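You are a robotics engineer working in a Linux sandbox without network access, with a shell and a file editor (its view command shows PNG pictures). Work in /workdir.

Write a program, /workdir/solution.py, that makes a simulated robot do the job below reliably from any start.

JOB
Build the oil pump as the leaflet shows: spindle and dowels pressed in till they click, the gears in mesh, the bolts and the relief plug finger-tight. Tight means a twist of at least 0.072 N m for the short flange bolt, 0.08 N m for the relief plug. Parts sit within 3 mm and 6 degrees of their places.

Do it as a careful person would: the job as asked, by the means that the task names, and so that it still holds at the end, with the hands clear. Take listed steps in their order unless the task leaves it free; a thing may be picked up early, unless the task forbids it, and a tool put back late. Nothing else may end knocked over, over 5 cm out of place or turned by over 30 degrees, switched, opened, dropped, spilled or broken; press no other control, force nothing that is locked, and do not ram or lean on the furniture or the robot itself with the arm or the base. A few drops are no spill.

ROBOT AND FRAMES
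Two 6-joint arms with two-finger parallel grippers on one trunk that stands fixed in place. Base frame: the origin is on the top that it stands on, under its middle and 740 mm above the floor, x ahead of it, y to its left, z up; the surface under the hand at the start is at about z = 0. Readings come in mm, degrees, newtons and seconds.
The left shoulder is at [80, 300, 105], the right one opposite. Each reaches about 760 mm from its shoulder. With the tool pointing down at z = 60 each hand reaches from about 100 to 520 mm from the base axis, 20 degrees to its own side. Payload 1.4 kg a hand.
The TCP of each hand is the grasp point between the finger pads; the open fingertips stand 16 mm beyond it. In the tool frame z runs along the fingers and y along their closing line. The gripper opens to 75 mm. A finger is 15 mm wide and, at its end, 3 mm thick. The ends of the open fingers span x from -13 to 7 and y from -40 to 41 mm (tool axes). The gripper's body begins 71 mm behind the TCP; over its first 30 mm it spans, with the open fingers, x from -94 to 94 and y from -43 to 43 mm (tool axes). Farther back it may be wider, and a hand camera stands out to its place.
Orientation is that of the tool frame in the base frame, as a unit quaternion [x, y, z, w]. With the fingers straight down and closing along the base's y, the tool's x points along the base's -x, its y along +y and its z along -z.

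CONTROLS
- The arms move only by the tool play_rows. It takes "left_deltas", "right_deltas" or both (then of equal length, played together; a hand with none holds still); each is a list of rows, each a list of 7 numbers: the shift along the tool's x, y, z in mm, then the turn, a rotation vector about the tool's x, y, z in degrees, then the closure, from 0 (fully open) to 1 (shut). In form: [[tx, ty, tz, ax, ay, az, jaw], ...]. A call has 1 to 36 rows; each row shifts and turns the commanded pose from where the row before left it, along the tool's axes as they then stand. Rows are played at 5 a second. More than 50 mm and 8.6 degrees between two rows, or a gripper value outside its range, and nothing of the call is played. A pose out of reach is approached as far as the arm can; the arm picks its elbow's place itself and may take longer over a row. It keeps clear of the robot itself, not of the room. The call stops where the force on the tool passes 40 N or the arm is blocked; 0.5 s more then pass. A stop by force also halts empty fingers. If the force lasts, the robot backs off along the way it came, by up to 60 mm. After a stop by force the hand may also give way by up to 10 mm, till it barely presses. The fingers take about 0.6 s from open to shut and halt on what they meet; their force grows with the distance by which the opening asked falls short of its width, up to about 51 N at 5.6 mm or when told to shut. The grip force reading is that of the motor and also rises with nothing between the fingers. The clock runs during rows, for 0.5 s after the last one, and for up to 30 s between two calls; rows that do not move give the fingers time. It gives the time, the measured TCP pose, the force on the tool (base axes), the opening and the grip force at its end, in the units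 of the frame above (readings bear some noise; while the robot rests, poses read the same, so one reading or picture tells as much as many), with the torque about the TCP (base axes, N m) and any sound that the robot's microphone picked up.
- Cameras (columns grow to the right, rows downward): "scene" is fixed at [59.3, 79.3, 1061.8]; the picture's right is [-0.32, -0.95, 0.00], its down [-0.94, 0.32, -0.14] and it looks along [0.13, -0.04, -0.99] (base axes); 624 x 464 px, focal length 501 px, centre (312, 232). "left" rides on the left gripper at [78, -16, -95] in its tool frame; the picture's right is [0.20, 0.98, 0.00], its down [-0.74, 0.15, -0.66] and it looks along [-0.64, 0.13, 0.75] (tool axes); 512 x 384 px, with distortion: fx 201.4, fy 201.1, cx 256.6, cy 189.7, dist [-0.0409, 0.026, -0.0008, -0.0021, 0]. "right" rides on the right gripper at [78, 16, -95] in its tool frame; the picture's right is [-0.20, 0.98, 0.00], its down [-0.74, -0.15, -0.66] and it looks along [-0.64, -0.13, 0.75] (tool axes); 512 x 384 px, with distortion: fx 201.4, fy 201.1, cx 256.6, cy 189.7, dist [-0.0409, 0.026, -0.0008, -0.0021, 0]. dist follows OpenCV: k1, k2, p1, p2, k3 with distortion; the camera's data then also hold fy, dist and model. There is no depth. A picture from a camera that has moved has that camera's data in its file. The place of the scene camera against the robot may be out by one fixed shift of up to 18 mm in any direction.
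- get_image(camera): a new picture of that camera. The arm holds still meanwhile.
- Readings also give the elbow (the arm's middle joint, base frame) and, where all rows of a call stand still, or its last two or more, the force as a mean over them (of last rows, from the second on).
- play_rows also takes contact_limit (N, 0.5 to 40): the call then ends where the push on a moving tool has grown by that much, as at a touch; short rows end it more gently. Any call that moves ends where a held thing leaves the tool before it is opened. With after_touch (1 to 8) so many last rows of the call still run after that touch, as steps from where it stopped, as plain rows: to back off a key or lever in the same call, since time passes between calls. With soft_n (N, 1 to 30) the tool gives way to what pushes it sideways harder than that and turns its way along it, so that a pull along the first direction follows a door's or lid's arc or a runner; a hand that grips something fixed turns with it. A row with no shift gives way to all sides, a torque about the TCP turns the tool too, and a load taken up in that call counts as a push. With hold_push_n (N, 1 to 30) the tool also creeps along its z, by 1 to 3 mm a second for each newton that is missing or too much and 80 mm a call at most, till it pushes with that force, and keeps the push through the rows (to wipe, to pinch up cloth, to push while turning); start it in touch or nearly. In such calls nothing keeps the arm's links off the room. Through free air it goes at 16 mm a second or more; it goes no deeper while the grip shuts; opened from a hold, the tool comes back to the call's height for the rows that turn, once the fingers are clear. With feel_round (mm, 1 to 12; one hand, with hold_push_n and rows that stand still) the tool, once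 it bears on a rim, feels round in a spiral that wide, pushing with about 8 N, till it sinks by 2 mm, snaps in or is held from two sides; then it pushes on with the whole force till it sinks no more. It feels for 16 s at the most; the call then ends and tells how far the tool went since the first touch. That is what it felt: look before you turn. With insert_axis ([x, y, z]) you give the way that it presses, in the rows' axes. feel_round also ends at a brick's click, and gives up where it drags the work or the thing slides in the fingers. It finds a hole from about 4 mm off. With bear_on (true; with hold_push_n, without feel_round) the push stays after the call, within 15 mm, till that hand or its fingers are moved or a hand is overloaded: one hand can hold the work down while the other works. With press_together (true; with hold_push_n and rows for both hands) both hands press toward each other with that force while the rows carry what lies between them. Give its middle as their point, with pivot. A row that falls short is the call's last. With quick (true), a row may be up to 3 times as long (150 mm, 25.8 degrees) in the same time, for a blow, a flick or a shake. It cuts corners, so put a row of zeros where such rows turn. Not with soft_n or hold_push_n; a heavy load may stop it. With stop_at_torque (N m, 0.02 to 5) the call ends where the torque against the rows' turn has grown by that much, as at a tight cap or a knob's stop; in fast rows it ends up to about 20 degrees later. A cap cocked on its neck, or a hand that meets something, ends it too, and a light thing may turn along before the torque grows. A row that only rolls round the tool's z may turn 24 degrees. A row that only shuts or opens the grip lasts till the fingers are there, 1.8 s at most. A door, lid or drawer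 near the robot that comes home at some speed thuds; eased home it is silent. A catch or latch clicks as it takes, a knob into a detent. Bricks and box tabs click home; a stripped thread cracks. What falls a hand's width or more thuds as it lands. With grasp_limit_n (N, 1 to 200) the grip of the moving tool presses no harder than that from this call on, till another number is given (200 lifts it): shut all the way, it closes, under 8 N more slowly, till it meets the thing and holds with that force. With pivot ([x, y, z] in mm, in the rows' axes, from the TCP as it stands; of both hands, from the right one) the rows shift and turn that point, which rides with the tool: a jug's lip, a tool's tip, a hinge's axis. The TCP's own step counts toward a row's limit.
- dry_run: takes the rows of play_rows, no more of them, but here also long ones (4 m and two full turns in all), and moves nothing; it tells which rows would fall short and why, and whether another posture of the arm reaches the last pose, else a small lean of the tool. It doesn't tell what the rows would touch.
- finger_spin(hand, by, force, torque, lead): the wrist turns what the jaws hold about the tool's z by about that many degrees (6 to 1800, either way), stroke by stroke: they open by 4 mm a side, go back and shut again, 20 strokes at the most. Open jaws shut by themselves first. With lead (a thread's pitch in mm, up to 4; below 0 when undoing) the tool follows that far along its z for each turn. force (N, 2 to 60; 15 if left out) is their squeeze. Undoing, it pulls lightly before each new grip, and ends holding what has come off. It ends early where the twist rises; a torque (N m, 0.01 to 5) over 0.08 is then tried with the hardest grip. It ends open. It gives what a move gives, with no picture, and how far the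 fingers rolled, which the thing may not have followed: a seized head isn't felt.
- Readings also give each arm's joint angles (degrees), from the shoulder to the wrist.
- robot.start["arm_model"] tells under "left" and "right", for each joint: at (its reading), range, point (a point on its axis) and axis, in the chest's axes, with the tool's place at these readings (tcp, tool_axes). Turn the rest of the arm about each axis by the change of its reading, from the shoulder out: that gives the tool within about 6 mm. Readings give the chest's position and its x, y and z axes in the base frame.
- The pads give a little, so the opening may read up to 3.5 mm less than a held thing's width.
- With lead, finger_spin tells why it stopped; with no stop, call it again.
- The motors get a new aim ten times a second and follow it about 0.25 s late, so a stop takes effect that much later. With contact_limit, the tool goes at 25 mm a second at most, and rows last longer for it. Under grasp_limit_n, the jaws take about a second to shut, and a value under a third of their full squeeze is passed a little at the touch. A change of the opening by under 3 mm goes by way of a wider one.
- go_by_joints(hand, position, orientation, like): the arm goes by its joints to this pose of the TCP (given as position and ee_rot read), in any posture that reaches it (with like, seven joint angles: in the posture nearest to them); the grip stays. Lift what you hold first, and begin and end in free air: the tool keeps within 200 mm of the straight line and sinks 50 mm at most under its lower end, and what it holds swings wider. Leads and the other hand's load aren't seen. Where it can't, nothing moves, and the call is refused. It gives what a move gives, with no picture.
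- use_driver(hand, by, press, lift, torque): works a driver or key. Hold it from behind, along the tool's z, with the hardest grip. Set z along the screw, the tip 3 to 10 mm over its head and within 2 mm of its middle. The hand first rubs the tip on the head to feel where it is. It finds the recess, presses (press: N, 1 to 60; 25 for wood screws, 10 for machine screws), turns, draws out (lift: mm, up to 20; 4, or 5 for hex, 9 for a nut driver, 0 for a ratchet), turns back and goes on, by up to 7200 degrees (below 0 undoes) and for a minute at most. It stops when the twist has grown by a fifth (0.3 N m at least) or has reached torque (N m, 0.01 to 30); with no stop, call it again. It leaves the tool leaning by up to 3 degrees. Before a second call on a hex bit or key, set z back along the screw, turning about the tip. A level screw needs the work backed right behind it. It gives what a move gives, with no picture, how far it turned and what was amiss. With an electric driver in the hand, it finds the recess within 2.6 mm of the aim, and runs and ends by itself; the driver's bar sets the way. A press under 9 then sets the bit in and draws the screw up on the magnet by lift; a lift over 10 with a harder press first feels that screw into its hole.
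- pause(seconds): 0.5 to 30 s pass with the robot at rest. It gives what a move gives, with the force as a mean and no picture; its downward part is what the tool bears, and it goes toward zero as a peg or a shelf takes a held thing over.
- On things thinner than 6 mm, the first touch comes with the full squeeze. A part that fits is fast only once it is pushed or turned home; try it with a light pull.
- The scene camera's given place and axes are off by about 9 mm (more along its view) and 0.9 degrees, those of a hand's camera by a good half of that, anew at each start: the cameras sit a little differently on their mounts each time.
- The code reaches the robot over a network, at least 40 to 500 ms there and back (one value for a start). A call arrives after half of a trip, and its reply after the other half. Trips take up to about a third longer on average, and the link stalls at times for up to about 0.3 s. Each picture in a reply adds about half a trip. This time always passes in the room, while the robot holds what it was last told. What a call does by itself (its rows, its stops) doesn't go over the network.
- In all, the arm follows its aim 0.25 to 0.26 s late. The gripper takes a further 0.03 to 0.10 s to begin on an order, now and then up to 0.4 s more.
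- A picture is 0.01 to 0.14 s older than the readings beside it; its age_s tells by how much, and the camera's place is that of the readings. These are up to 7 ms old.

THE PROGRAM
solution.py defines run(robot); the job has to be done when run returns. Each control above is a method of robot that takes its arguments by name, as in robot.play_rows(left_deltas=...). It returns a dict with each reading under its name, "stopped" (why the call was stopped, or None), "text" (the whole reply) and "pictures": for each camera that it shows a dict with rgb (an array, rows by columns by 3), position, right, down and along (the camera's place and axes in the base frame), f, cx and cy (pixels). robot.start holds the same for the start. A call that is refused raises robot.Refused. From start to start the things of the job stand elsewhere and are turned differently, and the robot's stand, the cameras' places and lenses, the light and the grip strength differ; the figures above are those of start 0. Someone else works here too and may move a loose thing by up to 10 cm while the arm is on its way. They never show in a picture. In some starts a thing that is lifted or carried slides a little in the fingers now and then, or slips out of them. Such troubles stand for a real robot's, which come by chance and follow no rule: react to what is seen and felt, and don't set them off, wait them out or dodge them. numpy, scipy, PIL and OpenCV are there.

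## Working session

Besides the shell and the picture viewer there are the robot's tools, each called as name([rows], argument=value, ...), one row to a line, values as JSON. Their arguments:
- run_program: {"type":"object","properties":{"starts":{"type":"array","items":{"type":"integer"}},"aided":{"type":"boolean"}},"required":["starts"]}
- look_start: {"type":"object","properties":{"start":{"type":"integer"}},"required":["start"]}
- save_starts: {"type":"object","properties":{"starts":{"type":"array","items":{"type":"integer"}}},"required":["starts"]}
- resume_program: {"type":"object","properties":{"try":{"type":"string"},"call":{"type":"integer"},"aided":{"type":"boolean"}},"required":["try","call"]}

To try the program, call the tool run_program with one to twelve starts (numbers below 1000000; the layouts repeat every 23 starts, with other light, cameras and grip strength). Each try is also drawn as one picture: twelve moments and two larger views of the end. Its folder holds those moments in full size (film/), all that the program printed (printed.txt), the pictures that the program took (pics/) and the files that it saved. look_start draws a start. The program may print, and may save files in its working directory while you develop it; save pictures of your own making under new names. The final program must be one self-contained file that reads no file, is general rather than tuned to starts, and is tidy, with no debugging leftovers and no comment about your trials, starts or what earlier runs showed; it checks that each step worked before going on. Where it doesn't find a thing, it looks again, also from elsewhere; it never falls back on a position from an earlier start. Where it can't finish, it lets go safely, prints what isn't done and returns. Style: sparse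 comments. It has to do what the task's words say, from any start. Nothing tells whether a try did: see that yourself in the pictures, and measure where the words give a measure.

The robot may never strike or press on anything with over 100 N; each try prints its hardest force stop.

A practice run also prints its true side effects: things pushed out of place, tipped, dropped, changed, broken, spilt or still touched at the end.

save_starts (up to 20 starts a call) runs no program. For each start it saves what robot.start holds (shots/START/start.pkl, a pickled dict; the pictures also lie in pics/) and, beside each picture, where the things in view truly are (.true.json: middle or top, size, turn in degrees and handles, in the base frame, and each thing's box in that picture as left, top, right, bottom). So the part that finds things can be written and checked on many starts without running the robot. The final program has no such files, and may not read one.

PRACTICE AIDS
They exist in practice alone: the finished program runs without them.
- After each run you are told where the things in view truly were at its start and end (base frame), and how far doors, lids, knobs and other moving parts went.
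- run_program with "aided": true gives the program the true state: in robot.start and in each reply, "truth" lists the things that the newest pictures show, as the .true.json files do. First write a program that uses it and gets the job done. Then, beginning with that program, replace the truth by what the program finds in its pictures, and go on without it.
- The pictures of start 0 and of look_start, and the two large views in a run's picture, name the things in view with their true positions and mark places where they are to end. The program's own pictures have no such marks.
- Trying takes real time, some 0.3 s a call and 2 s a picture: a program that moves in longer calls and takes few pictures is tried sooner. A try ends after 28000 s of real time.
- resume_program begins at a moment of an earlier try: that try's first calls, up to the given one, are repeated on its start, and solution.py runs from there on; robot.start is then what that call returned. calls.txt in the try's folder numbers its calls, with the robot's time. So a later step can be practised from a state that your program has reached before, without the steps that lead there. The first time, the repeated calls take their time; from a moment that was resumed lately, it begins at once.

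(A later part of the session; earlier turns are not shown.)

```bash
cd /workdir; wc -l src/*; cat src/k_job.py
```

```text
   140 src/a_kin.py
    94 src/b_room.py
   245 src/c_view.py
    79 src/d_shapes.py
   127 src/e_calib.py
   150 src/f_arm.py
   222 src/g_parts.py
   492 src/h_bench.py
   183 src/i_rig.py
   265 src/j_plan.py
   414 src/k_job.py
  2411 total


# ----------------------------------------------------------------- fitting

WIGGLE = np.array([0, 0.7, 1, 0.94, 0.86, 0.77, 0.69, 0.6, 0.51, 0.4, 0.3, 0, 0])
TAPS = np.array([(0, 0, 0), (-1.5, 0, 1), (1.5, 0, -1), (0, 1.3, -2), (0, -1.3, 2), (-3, 0, 0), (3, 0, 0)])


class Descent:
    """Lowers a held part along an upright line; the soft joints limit the force."""

    def __init__(self, arm, pose, height):
        self.arm, self.foot = arm, arm.load.hold[:3, 3]
        self.level = self.meant = shifted(pose, -height * UP)
        self.spin = {DRIVE: 3 * DEG, COVER: 0.8 * DEG}.get(arm.load.kind, 0)

    def at(self, height):
        return shifted(self.level, height * UP)

    def offset(self):
        return apply(self.arm.pose(), self.foot) - apply(self.level, self.foot)

    def height(self):
        return self.offset()[2]

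    def aside(self, pose, shift, turn):
        pivot = apply(pose, self.foot)
        return frame(pivot + shift, rot_z(turn * self.spin)) @ frame(-pivot) @ pose

    def wiggle(self, count):
        """Rubs the part round on what it rests on, the wider the oftener that has been tried."""
        arm, pose, radius = self.arm, self.at(self.height() - 2.5), 3.5 + 0.6 * max(0, count - 1)
        arm.play([arm.aim(self.aside(pose, share * radius * rot_z(1.9 * k + count)[:, 0], share * (count + 1) * math.sin(0.9 * k)), 1.6)
                  for k, share in enumerate(WIGGLE)])
        arm.command = shifted(arm.command, 0.6 * np.clip(self.offset(), -2, 2) * [1, 1, 0])

    def tap(self, count):
        """Lifts the part off what it rests on and sets it down again a little to one side."""
        (x, y, turn), height = TAPS[count], self.height()
        self.level = self.aside(self.meant, rot_z(heading(self.meant)) @ (x, y, 0), turn)
        self.arm.settle(self.at(height + 5), 0.7)
        self.arm.line(self.at(height - 6), 3.4)

    def slide_in(self, step):
        """A part that is let go on its way only has to get there; the others have to come to rest."""
        rests = step.kind not in (IDLER, PLUNGER)
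        height, stalls, taps = self.height() + 2, 0, 0
        for _ in range(45):
            before, height = height, self.height()
            stalls = stalls + 1 if height > before - 1.2 else 0
            if rests and height < step.depth - 6:
                raise Trouble("there is nothing under it")
            if height < step.depth + min(1.2 * stalls, 7) and (stalls or not rests):
                return
            if not stalls:
                self.arm.line(self.at(max(height - 10, step.depth - (9 if rests else 4))), 3.4)
            elif stalls % 2 == 0 and height > step.entry - 5 and taps < len(TAPS):
                self.tap(taps)
                taps += 1
            elif stalls < 9 + taps:
                self.wiggle(stalls - 1 - taps)
            else:
                break
        raise Trouble("it doesn't go in")

    def press_in(self, step):
        arm, snaps = self.arm, self.arm.rig.snaps
        arm.line(self.at(step.entry - 6), 3.4)
        for count in range(len(TAPS)):
            if count:
                self.tap(count)
            if self.height() > step.entry - 1:
                self.wiggle(1)
            touched = self.height()
            for force in (4, 8, 12, 16, 20, 24):
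                if force > 8 and self.height() > max(step.entry - 7.5, touched - 2.8):
                    break
                command = arm.aim(self.at(self.height()), force)
                arm.play(between(arm.command, command, 4) + [command])
                if arm.rig.snaps > snaps:
                    return
                if self.height() < step.depth - 6:
                    raise Trouble("there is nothing under it")
        raise Trouble("it doesn't click home")

    def touch_down(self):
        for _ in range(6):
            before = self.height()
            self.arm.line(self.at(before - 7), 2.4)
            if self.height() > before - 1.2:
                return


class Screwing:
    """Turns a bolt or the plug down with the fingers, stroke by stroke."""

    TIGHT, FIRM = 0.15, 0.115  # torque readings, which hold some 0.03 N m of the wrist's own friction

    def __init__(self, arm, step, seating, body):
        self.arm, self.step, self.handling = arm, step, HANDLING[step.kind]
        self.first = self.yaw = heading(seating.pose) + math.pi
        self.last, self.turned, self.axis = self.first - seating.swing, 0.0, apply(body, (*step.place, 0))
        self.thread = (step.depth - step.seat) / PITCH[step.kind] * 2 * math.pi

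    def tool(self, yaw):
        foot = self.step.seat + (self.step.depth - self.step.seat) * max(0, 1 - self.turned / self.thread)
        return hand_down(self.axis + (foot + self.handling.tips) * UP, yaw) @ frame(-TIP)

    def arc(self, end, pace, force=0.0):
        yaws, self.yaw = np.linspace(self.yaw, end, math.ceil(abs(end - self.yaw) / (pace * DEG) - 1e-6) + 1), end
        return [self.arm.aim(self.tool(yaw), force) for yaw in yaws[1:]]

    def take_back(self, yaw):
        self.arm.play([self.arm.aim(self.tool(self.yaw)), self.handling.release] + self.arc(yaw, 22.5), quick=True)
        miss = apply(self.arm.pose(), TIP) - apply(self.tool(yaw), TIP)
        if length(miss) > 2.6:
            self.arm.settle(self.tool(yaw), 1.5)

    def check_grip(self):
        if self.arm.reading("gripper_force") < 5 or not self.handling.least < self.arm.width() < self.handling.most:
            raise Trouble("the fingers lost its head")

    def stroke(self, opening, pace, force, **options):
        start = self.yaw
        free = self.arm.play([opening] + self.arc(self.last, pace, force), **options)
        if not free:
            self.yaw += wrap(heading(self.arm.pose()) + math.pi - self.yaw - math.pi / 2) + math.pi / 2
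        self.turned += start - self.yaw
        self.check_grip()
        return free

    def run_down(self):
        light = {BOLT: 10, PLUG: 16}[self.step.kind]
        while self.turned < self.thread + 8 * math.pi:
            if self.turned + self.yaw - self.last < self.thread - 100 * DEG:
                self.stroke(light if self.turned else 0, 22.5, 1 if self.turned else 3, quick=True)
            elif not self.stroke(light, 6, 1 if self.turned < self.thread else 3, stop_at_torque=0.12):
                return
            self.take_back(self.first)
        raise Trouble("it doesn't get tight")

    def tighten(self):
        """Turns on by small steps and opens the fingers under load. Tells whether it was tight."""
        square = self.first - (self.first - self.yaw) % FLAT
        self.take_back(square if square - self.last > 45 * DEG else self.first)
        self.arm.settle(self.tool(self.yaw))
        self.arm.play([0, self.arm.aim(self.tool(self.yaw), 4)])
        self.check_grip()
        torques, firm = [0.0, 0.0], 0
        while self.yaw > self.last and firm < 6 and np.mean(torques[-2:]) < self.TIGHT and len(torques) < 26:
            self.arm.play(self.arc(self.yaw - (2 if torques[-1] > 0.08 else 3.5) * DEG, 4, 4) * 2)
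            torques.append(self.arm.reading("wrist_torque")[2])
            firm = firm + 1 if np.mean(torques[-3:]) > self.FIRM else 0
        self.arm.play([self.arm.aim(self.tool(self.yaw), 0.5)] * 2 + [self.handling.release])
        return firm >= 6 or np.mean(torques[-2:]) >= self.TIGHT


# ----------------------------------------------------------------- the job

class Job:
    PATIENCE = 1800  # seconds for one step

    def __init__(self, robot):
        self.rig = Rig(robot)
        self.bench, self.done = self.rig.bench, 0
        self.misfits, self.fallen, self.screwing = 0, False, None

    def build(self):
        self.rig.get_bearings()
        for kind in (COVER, *SMALL):
            with contextlib.suppress(Trouble):
                self.rig.find(kind)
        for step in STEPS[self.done:]:
            self.insist(step)
            self.done, self.misfits, self.fallen, self.screwing = self.done + 1, 0, False, None

    def insist(self, step):
        troubles, deadline = 0, self.rig.readings["time_s"] + self.PATIENCE
        for _ in range(200):
            try:
                self.draw_back()
                return self.fit(step)
            except Detour:
                pass
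            except Trouble as trouble:
                print(f"{step.kind.name}: {trouble}")
                troubles += 1
            if troubles == 16 or self.rig.readings["time_s"] > deadline:
                break
        raise Stuck(f"gave up on the {step.kind.name}")

    def draw_back(self):
        for arm in self.rig.arms:
            if arm.load is None and arm.opening < arm.width() + 1 < 70 and arm.reading("gripper_force") > 5:
                arm.let_go(min(75, arm.width() + 14))
            self.rig.rise(arm, 28 if arm.load else 14)

    def holder(self):
        return next((arm for arm in self.rig.arms if arm.load), None)

    def fit(self, step):
        self.rig.find(BODY)
        if self.screwing:
            self.take_head(self.screwing)
        elif not self.holder() and (plan := plan_body_shift(self.rig, STEPS[self.done:])):
            self.shift_body(step, *plan)
            raise Detour("the pump body has been shifted")
        elif self.holder() or self.seek(step):
            self.insert(step, *self.fetch(step))
        if self.screwing:
            self.screwing.run_down()
            if not self.screwing.tighten():
                raise Trouble("it isn't tight yet")

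    def shift_body(self, step, grasp, shift):
        arm, planned = grasp.arm, self.bench.body().pose
        arm.opening = grasp.opening
        self.rig.hover(arm, grasp.pose)
        arm.settle(self.check_body(arm, step, planned) @ inverse(planned) @ grasp.pose)
        arm.play([0])
        start = arm.pose()
        if HANDLING[BODY].least < arm.width() < HANDLING[BODY].most:
            for offset in (20 * UP, 20 * UP + shift, shift):
                arm.line(shifted(start, offset), 4, 2)
        arm.let_go(grasp.opening)
        self.bench.body().spot = Spot(shifted(planned, (arm.pose() - start)[:3, 3] * [1, 1, 0]))
        self.rig.rise(arm, 36)
        self.sight_body(arm, self.rig.look(arm), step)

    def seek(self, step):
        """Finds the part, also after a fall. Tells whether it still has to be put in."""
        bench, kind = self.bench, step.kind
        lodged = bench.body().pose @ frame((*step.place, step.lodged))
        off = math.inf if bench.dropped_at is None else length((bench.dropped_at - lodged[:3, 3])[:2])
        bench.dropped_at, self.fallen = None, self.fallen or off < math.inf
        if off < 20 and kind not in LAID:
            bench.things.append(Thing(kind, lodged, vague=True))
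        for views in self.rig.searches(kind):
            if kind in LAID and off < (8 if kind is PLUNGER else 90) and self.confirm(step, views):
                return False
            if self.fallen and kind in SMALL:
                bench.find_stray(kind, views)
            if off < 90 and bench.missing(kind):
                bench.things.append(Thing(kind, lodged, vague=True))
        return True

    def choose_grasp(self, step, things):
        vague = [thing for thing in things if thing.vague]
        planners = [Planner(self.rig, step, thing) for thing in vague or things]
        for way in [Planner.rough_grasp] if vague else [Planner.direct_grasp, Planner.relay_grasp, Planner.rough_grasp]:
            if grasp := cheapest(map(way, planners)):
                return grasp
        self.bench.forget(planners[0].thing)
        for arm in self.rig.arms:
            arm.barred.clear()
        raise Trouble("no hand can take it where it is")

    def approach(self, step, things):
        grasp = self.choose_grasp(step, things)
        grasp.arm.opening = grasp.opening
        self.rig.hover(grasp.arm, grasp.pose)
        return grasp

    def pick_up(self, step):
        grasp = self.approach(step, self.bench.all(step.kind))
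        if not grasp.thing.vague:
            if self.bench.locate(self.rig.look(grasp.arm), grasp.thing) is None:
                self.bench.forget(grasp.thing)
                raise Trouble("it is no longer where it was")
            grasp = self.approach(step, [grasp.thing])
        _, thing, arm, pose, opening, (kind, _, attitude) = grasp
        if attitude is None:
            least, most = HANDLING[kind].least, HANDLING[kind].most
            arm.settle(pose)
        else:
            least, most = min(HANDLING[kind].least, 15), 72
            arm.settle(backed(pose, 22), 1.5)
            arm.line(pose, 5, 2)
        arm.play([0])
        if not least < arm.width() < most:
            self.bench.forget(thing)
            arm.barred.append(pose)
            arm.let_go(opening)
            raise Trouble("the fingers missed it")
        self.bench.things.remove(thing)
        self.bench.letdowns.clear()
        arm.load = Load(kind, squared(inverse(arm.pose()) @ thing.pose)) if attitude is None else pinched(kind, arm.pose(), thing.pose)
        self.misfits = 0
        self.rig.rise(arm, 28 if thing.vague else 14)
        return arm

    def set_down(self, arm, step):
        planner, sure = Planner(self.rig, step), arm.load.attitude is None
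        placing = planner.placing(arm, arm.load)
        if placing is None:
            arm.barred.clear()
            arm.load = pinched(step.kind, hand_down((0, 0, 0), 0), hand_down((0, 0, 0), 0) @ arm.load.hold)
            raise Trouble("there is no place to set it down")
        self.rig.hover(arm, placing.pose)
        meant = placing.pose @ arm.load.hold
        if sure:
            arm.load = self.bench.measure_load(self.rig.look(arm))
        descent = Descent(arm, meant @ inverse(arm.load.hold), 0)
        arm.settle(descent.at(11 if sure else 25), 2)
        arm.line(descent.at(5), 3)
        descent.touch_down()
        if sure and self.misfits < 2:
            self.bench.put(step.kind, arm.pose() @ arm.load.hold)
        else:
            self.bench.lose(step.kind, step.kind.middle(meant))
        arm.let_go(min(75, max(planner.opening, arm.width() + 16)))
        self.rig.rise(arm)

    def fetch(self, step):
        """Gets the part into a hand that can fit it, and looks at both it and the body."""
        arm = self.holder() or self.pick_up(step)
        planner = Planner(self.rig, step)
        if arm.load.attitude is None and self.misfits < 2 and (seating := planner.seating(arm, arm.load.hold)):
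            self.rig.hover(arm, planner.viewpoint(arm, seating.pose))
            view = self.rig.look(arm)
            self.sight_body(arm, view, step)
            arm.load = self.bench.measure_load(view)
            if step.kind is DRIVE:
                self.bench.read_teeth(view, IDLER)
            if seating := Planner(self.rig, step).seating(arm, arm.load.hold):
                return arm, seating
        self.set_down(arm, step)
        raise Detour("it has to be taken anew")

    def sight_body(self, arm, view, step):
        pose = self.bench.locate(view, self.bench.body(), (*step.place, max(step.entry, 34)))
        if pose is None:
            arm.barred.append(arm.pose())
            self.bench.forget(self.bench.body())
            raise Trouble("the pump body isn't where it was")
        return pose

    def check_body(self, arm, step, planned):
        """The body's pose from a last close look, which has to bear out the plan."""
        view = self.rig.look(arm)
        pose = self.sight_body(arm, view, step) if self.bench.share_seen(view, self.bench.body()) > 0.3 else planned
        if length(apply(pose, (*step.place, 0)) - apply(planned, (*step.place, 0))) > 4:
            raise Detour("the pump body has moved")
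        return pose

    def insert(self, step, arm, seating):
        planned = self.bench.body().pose
        self.rig.hover(arm, seating.pose)
        arm.line(shifted(seating.pose, 5 * UP), 12, 2)
        body = self.check_body(arm, step, planned)
        pose = body @ inverse(planned) @ seating.pose
        descent = Descent(arm, pose @ frame((-0.6, 0, 0)), step.entry + 4)
        arm.settle(descent.at(step.entry + 4), 0.8)
        self.misfits += 1
        (descent.press_in if step.kind in PRESSED else descent.slide_in)(step)
        if step.kind in PITCH:
            arm.load, self.screwing = None, Screwing(arm, step, seating, body)
        else:
            arm.let_go(HANDLING[step.kind].release)
        if not self.confirm(step, self.views_of_body(arm)):
            self.bench.lose(step.kind, pose[:3, 3], dropped=True)
            raise Trouble("it isn't in its place")

    def views_of_body(self, arm):
        with contextlib.suppress(Trouble):
            self.rig.rise(arm)
            yield self.rig.look(arm)
            for bearing in (-60, 60, 0):
                yield from self.rig.view_of(self.bench.body().middle(), bearing * DEG)

    def confirm(self, step, views):
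        """Counts a part as fitted. One that neither clicks nor gets tight has to show in its place."""
        self.bench.fitted.append((step.kind, frame((*step.place, step.seat))))
        if step.kind not in LAID or any(self.bench.shows_fitted(view, step.kind) for view in views):
            return True
        self.bench.fitted.pop()
        return False

    def take_head(self, screwing):
        """Gets the fingers back on a bolt or the plug that has been put in."""
        arm, step = screwing.arm, screwing.step
        planned = self.bench.body().pose
        arm.opening, screwing.yaw, screwing.axis = screwing.handling.release, screwing.first, apply(planned, (*step.place, 0))
        self.rig.hover(arm, screwing.tool(screwing.first))
        screwing.axis = apply(self.check_body(arm, step, planned), (*step.place, 0))
        arm.settle(screwing.tool(screwing.first))
        arm.play([0])
        if arm.width() < screwing.handling.least:
            self.screwing = None
            self.bench.fitted.pop()
            self.bench.lose(step.kind, screwing.axis)
            raise Trouble("it isn't in its hole")

    def finish(self):
        """Sets down what is still held and takes both hands away."""
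        for _ in range(6):
            with contextlib.suppress(Trouble):
                self.draw_back()
                if self.holder():
                    self.set_down(self.holder(), STEPS[self.done])
                for arm in sorted(self.rig.arms, key=lambda each: abs(each.pose()[1, 3])):
                    self.rig.park(arm)
                return


def run(robot):
    job = Job(robot)
    for stage in (job.build, job.finish):
        try:
            stage()
        except Exception as error:
            print(f"Stopped: {error}")
    left = [step.kind.name for step in STEPS[job.done:]]
    print("Not fitted: " + ", ".join(left) if left else "The pump is built.")
```

View /workdir/runs/033_start126/film.png

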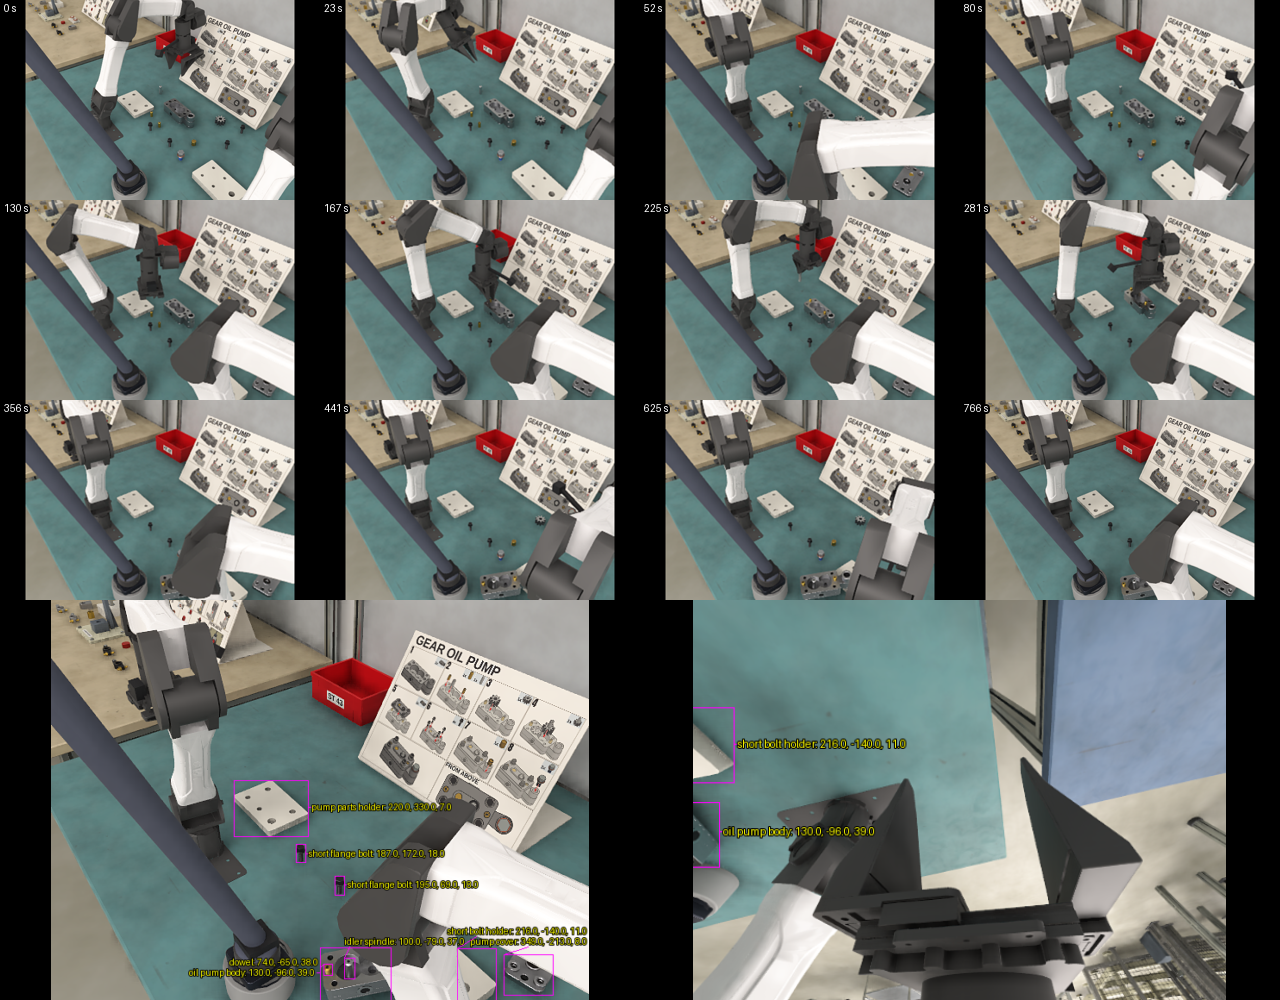

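```bash
cd /workdir; cat src/f_arm.py src/i_rig.py
```

```text
# -------------------------------------------------------------------- arms

class Trouble(Exception):
    """Something didn't go as meant."""


class Detour(Trouble):
    """Nothing went wrong, but the work has to be planned anew."""


class Stuck(Exception):
    """The job can't be finished."""


# hold: the part's pose in the tool's frame; attitude: for a part that was only pinched anyhow, how the hand stood
Load = collections.namedtuple("Load", "kind hold attitude", defaults=[None])

DITHER = np.outer([0.6, -0.5, 0.4, -0.3, 0.2, -0.1, 0, 0], [1, 1, -1, 1, 1, 1]) * DEG
STIFFNESS = np.array([80, 83, 59, 11, 11, 11]) * 1e3


def between(a, b, step, turn=8.0):
    """Poses on the straight way from a to b, without a."""
    shift, swing = b[:3, 3] - a[:3, 3], rot_log(b[:3, :3] @ a[:3, :3].T)
    count = max(1, math.ceil(length(shift) / step), math.ceil(length(swing) / (turn * DEG)))
    return [frame(a[:3, 3] + s * shift, rot(s * swing) @ a[:3, :3]) for s in np.arange(1, count + 1) / count]


class Arm:
    """Moves one arm. Poses are true ones; commands are poses as the motors read them."""

    def __init__(self, rig, side):
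        self.rig, self.side, self.model = rig, side, ArmModel(side)
        self.command, self.opening, self.load, self.barred = self.read_pose(), 75.0, None, []

    def is_barred(self, pose):
        return any(length((pose - other)[:3, 3]) < 10 and np.linalg.norm((pose - other)[:3, :3]) < 0.22 for other in self.barred)

    def reading(self, name):
        return np.asarray(self.rig.readings[f"{self.side}_{name}"], float)

    def width(self):
        return float(self.reading("gripper_width"))

    def read_pose(self):
        return frame(self.reading("position"), Rotation.from_quat(self.reading("ee_rot")).as_matrix())

    def joints(self, command=None):
        joints = solve_joints(self.side, self.read_pose() if command is None else command)
        return joints_from_reading(self.side, self.reading("joint angles")) if joints is None else joints

    def posture(self, command=None):
        return self.model.true_joints(self.joints(command))

    def pose(self, command=None):
        return self.model.tool(self.posture(command))

    def aim(self, pose, force=0.0):
        """The command for a pose; with a force, the one that presses down so hard there."""
        posture = self.model.posture(shifted(pose, -force * UP), 30)
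        if posture is None:
            raise Trouble(f"a pose is out of the {self.side} arm's reach")
        frames, push = link_frames(self.side, posture), -force / 2 * UP
        bend = joint_screws(frames).T @ np.r_[push, np.cross(apply(frames[6], TIP), push)] / STIFFNESS
        return forward(self.side, np.clip(self.model.readings(posture) + bend, JOINT_LOW - DEG, JOINT_HIGH + DEG))

    def row(self, start, end):
        step = inverse(start) @ end
        return [*map(float, np.r_[step[:3, 3], rot_log(step[:3, :3]) / DEG]), 1 - self.opening / 75]

    def play(self, rows, **options):
        """Each row is a command, or an opening for the fingers. Tells whether no torque stop came."""
        deltas = []
        for row in rows:
            if np.ndim(row) == 0:
                row, self.opening = self.command, float(row)
            for command in between(self.command, row, 48, 25 if options.get("quick") else 8.5):
                deltas.append(self.row(self.command, command))
                self.command = command
        for k in range(0, len(deltas), 36):
            reply = self.rig.call("play_rows", **{f"{self.side}_deltas": deltas[k:k + 36]}, **options)
            stopped, short = reply["stopped"] or "", "out of reach" in reply["text"]
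            lost = self.load is not None and ("left the tool" in stopped or self.width() < 3)
            if stopped or short or (lost and k + 36 < len(deltas)):
                self.command = self.read_pose()
            if lost:
                self.rig.bench.lose(self.load.kind, self.pose()[:3, 3], dropped=True)
                self.load = None
                with contextlib.suppress(Trouble):
                    self.play([self.width() + 8])
                raise Trouble("it slipped from the fingers")
            if stopped and "torque grew" not in stopped:
                raise Trouble(stopped)
            if stopped or short:
                return not stopped
        return True

    def way_to(self, pose, step):
        return [self.aim(stop) for stop in between(self.pose(self.command), pose, step)]

    def line(self, pose, step=14.0, still=1):
        commands = self.way_to(pose, step)
        self.play(commands + commands[-1:] * still)

    def way_through(self, postures):
        stops, commands = [self.joints(self.command)] + [self.model.readings(posture) for posture in postures], []
        for a, b in zip(stops, stops[1:]):
            for count in itertools.count(1):
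                poses = forward(self.side, np.linspace(a, b, count + 1))
                cosines = (np.einsum("kij,kij->k", poses[1:, :3, :3], poses[:-1, :3, :3]) - 1) / 2
                if length(np.diff(poses[:, :3, 3], axis=0)).max() < 42 and cosines.min() > math.cos(8.4 * DEG):
                    break
            commands += list(poses[1:])
        return commands + commands[-1:] * 2

    def clear_of_itself(self, commands):
        truly = forward(self.side, self.posture(commands[-1]))
        stops = [self.command] + commands[::-1 - len(commands) // 35][::-1] + [truly]
        reply = self.rig.call("dry_run", **{f"{self.side}_deltas": [self.row(a, b) for a, b in zip(stops, stops[1:])]})
        return "would meet" not in reply["text"]

    def shake(self, commands):
        """Follows commands and shakes off the joints' friction at their end."""
        self.play(commands + list(forward(self.side, self.joints(commands[-1]) + DITHER)))

    def anchor(self, share):
        """Takes a share of the arm's miss for a standing error, which later moves then make up for."""
        joints = self.joints(self.command)
        self.command = forward(self.side, joints + share * (self.joints() - joints))

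    def settle(self, pose, tolerance=1.2):
        for slack in (0, 0.2, 0.4, 0.7, 4):
            *commands, last = [self.command] + self.way_to(pose, 14)
            self.shake(commands[1:] + between(commands[-1], last, 5))
            miss = length((apply(self.pose(), TIP) - apply(pose, TIP)) * [1, 1, 0.6])
            if miss < tolerance + slack:
                return
            if miss > 9:
                break
            self.anchor(3 / miss if miss > 4 else 0.4)
        self.barred.append(pose)
        raise Trouble(f"the {self.side} hand doesn't get to its place")

    def let_go(self, opening):
        self.load = None
        for rows in ([self.read_pose()] * 2, [opening]):
            with contextlib.suppress(Trouble):
                self.play(rows)


# ------------------------------------------------------ moving and looking

FLOOR, CARRY = 57.0, 76.0  # no loose part is taller than the first; hands and loads travel above the second
STATIONS = np.array([[46, -31, 107, 79, 12, -108], [7, 7, 95, 81, 42, -104], [-54, -21, 119, 81, 45, -91],
                     [27, -8, 105, 81, -27, 56], [-12, -7, 111, 72, -47, 81], [-29, -20, 123, 53, -28, 111],
                     [-7, 5, 96, 77, -30, 104], [49, 2, 98, 79, -35, 112], [81, -12, 113, 73, -46, 76]]) * DEG
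PARKED = np.array([72, -23, 115, 80, 0, 108]) * DEG
MIRRORED = {"left": np.ones(6), "right": np.array([-1, 1, 1, 1, -1, -1.0])}


class Rig:
    """Both arms, and the bench as they have seen it."""

    def __init__(self, robot):
        self.robot, self.readings, self.snaps, self.last_view = robot, robot.start, 0, {}
        self.arms = [Arm(self, side) for side in SIDES]
        self.bench = Bench({arm.side: arm.model for arm in self.arms})
        self.random = np.random.default_rng(0)

    def call(self, name, **arguments):
        try:
            reply = getattr(self.robot, name)(**arguments)
        except self.robot.Refused as refusal:
            reply = {"stopped": f"refused: {refusal}", "text": ""}
        self.readings = {**self.readings, **reply}
        self.snaps += any(line.startswith("heard") and ("snap" in line or "click" in line) for line in reply["text"].splitlines())
        return reply

    def other(self, arm):
        return self.arms[arm is self.arms[0]]

    def room(self, arm, opening=None, without=None, floor=FLOOR):
        """The obstacles as they are now; with an opening, as the bare hand will find them down at its work."""
        other, load = self.other(arm), []
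        posture, spheres = PARKED * MIRRORED[other.side], arm_spheres(other.side, 75)
        if opening is None:
            posture, opening = other.posture(), max(arm.opening, arm.width())
            load = [(*corner, 2) for corner in apply(arm.load.hold, arm.load.kind.box)] if arm.load else []
        else:
            floor = -10.0
        spheres = spheres[spheres[:, 4] > 4]
        return Room(arm.model, arm_spheres(arm.side, opening, load), (other.model.centres(posture, spheres), spheres[:, 4]),
                    self.bench.slabs(without), self.bench.leaflet, self.bench.walls, floor)

    def travel(self, arm, posture, floor=FLOOR, then=()):
        """Goes to a posture, provided that the arm can then follow some further commands."""
        for margin in (15, 18, 10, 5):
            route = self.room(arm, floor=floor).route(arm.posture(arm.command), posture, margin, self.random)
            if route and arm.clear_of_itself([*(commands := arm.way_through(route[1:])), *then]):
                arm.play(commands)
                if length(arm.read_pose()[:3, 3] - arm.command[:3, 3]) > 7:
                    arm.shake([arm.command])
                    arm.anchor(1)
                if length(arm.pose()[:3, 3] - arm.model.tool(posture)[:3, 3]) < 12:
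                    return
            elif arm.load is None and arm.opening < arm.width() - 3:
                arm.play([arm.opening])
        raise Detour(f"there is no free way for the {arm.side} arm")

    def park(self, arm):
        if abs(arm.posture() - PARKED * MIRRORED[arm.side]).max() > 8 * DEG:
            self.travel(arm, PARKED * MIRRORED[arm.side])

    def hover(self, arm, pose):
        """Takes the hand to carrying height behind a pose, with the other arm out of its way."""
        posture = arm.model.posture(raised(pose, arm.load), 30, 1)
        self.park(self.other(arm))
        if posture is not None:
            with contextlib.suppress(Detour):
                self.travel(arm, posture, then=[arm.aim(stop) for stop in between(arm.model.tool(posture), pose, 30)])
                return
        arm.barred.append(pose)
        raise Detour(f"the {arm.side} hand has to come another way")

    def rise(self, arm, straight=14):
        pose = arm.pose()
        if raised(pose, arm.load)[2, 3] > pose[2, 3] + 8:
            stops = between(pose, shifted(pose, straight * UP), 7)
            stops += between(stops[-1], raised(stops[-1], arm.load), 20)
            arm.play([arm.aim(stop) for stop in [pose] + stops + stops[-1:]])

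    def look(self, arm):
        view = View(arm.side, self.call("get_image", camera=arm.side)["pictures"][arm.side], arm.width())
        view.arms, view.load = {each.side: each.joints() for each in self.arms}, arm.load
        if view.joints is None:
            view.joints = arm.joints()
        self.bench.prepare(view)
        self.last_view[arm.side] = view
        return view

    def survey(self, arm, scatter=0.0):
        views = []
        for k, station in enumerate(STATIONS * MIRRORED[arm.side]):
            station = np.clip(station + scatter * self.random.normal(size=6), JOINT_LOW + 4 * DEG, JOINT_HIGH - 4 * DEG)
            arm.opening = 0.0 if arm.load else 10.5 if k % 5 else 75.0
            if self.room(arm, floor=80).clearance(station) > 8:
                with contextlib.suppress(Trouble):
                    self.travel(arm, arm.model.true_joints(station), 80)
                    views.append(self.look(arm))
        self.park(arm)
        return views

    def get_bearings(self):
        scene, views = View("scene", self.robot.start["pictures"]["scene"]), []
        self.bench.find_leaflet(scene)
        self.bench.walls = find_walls(scene)
        for scatter in (0, 6 * DEG, 10 * DEG):
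            for arm in self.arms:
                views += self.survey(arm, scatter)
            own = {arm: [view for view in views if view.camera == arm.side] for arm in self.arms}
            if min(map(len, own.values())) >= 4:
                for arm in self.arms:
                    arm.model.mount = find_mount(own[arm])
                self.bench.take_in(views)
                if self.bench.all(BODY) and (scatter or not any(map(self.bench.missing, LARGE))):
                    self.bench.find_small(views)
                    self.bench.sight_small(views)
                    return
        raise Stuck("the pump body isn't to be seen")

    def view_of(self, place, bearing):
        """A close picture of a place, looking about along a bearing from the nearer arm's line to it."""
        arm = min(self.arms, key=lambda each: length(place - BASES[each.side]))
        arm.opening, height = (0.0, 150) if arm.load else (75.0, 125)
        outwards = math.atan2(*(place - BASES[arm.side])[1::-1])
        self.park(self.other(arm))
        for back, turn in itertools.product((55, 120, 200), (0, 20, -20, 40, -40, 70, -70)):
            yaw = outwards + bearing + turn * DEG
            posture = arm.model.posture(hand_down(place * [1, 1, 0] + rot_z(yaw) @ [-back, 0, height], yaw), 16, 2)
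            if posture is not None and self.room(arm).clearance(posture) > 16:
                with contextlib.suppress(Trouble):
                    self.travel(arm, posture)
                    return [self.look(arm)]
        return []

    def resurvey(self):
        views = []
        for arm in self.arms:
            self.park(self.other(arm))
            views += self.survey(arm, 3 * DEG)
        return views

    def comb(self, side):
        places = [np.array([x, side * y, 0.0]) for x in (120, 260, 400) for y in (60, 210, 360, 510)]
        bearings = self.random.uniform(-100, 100, len(places)) * DEG
        return [view for place, bearing in zip(places, bearings) if inside_by(self.bench.mat, place) > 0
                for view in self.view_of(place, bearing)]

    def searches(self, kind):
        """Looks ever more widely while a thing is missing, and gives each set of pictures that didn't show it."""
        bench, hints, follows = self.bench, self.bench.hints[kind], 0
        sweeps = [self.resurvey, functools.partial(self.comb, 1), functools.partial(self.comb, -1)]
        while bench.missing(kind):
            if hints and follows < 4:
                focus, follows = hints.pop(), follows + 1
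                views = [view for bearing in (-85, 0, 85) for view in self.view_of(focus, bearing * DEG)]
            elif bench.all(kind):
                return
            elif sweeps:
                focus, follows, views = None, 0, sweeps.pop(0)()
            else:
                bench.letdowns.clear()
                raise Trouble(f"the {kind.name} isn't to be seen")
            bench.find_again(kind, views, focus)
            if bench.missing(kind):
                yield views
        hints.clear()

    def find(self, kind):
        for _ in self.searches(kind):
            pass


def backed(pose, height):
    """A pose drawn back along the fingers till it is so much higher."""
    return shifted(pose, height * pose[:3, 2] / min(pose[2, 2], -0.5))


def raised(pose, load):
    points = np.vstack([[TIP], apply(load.hold, load.kind.corners)]) if load else [TIP]
    return backed(pose, CARRY - apply(pose, points)[:, 2].min())
```

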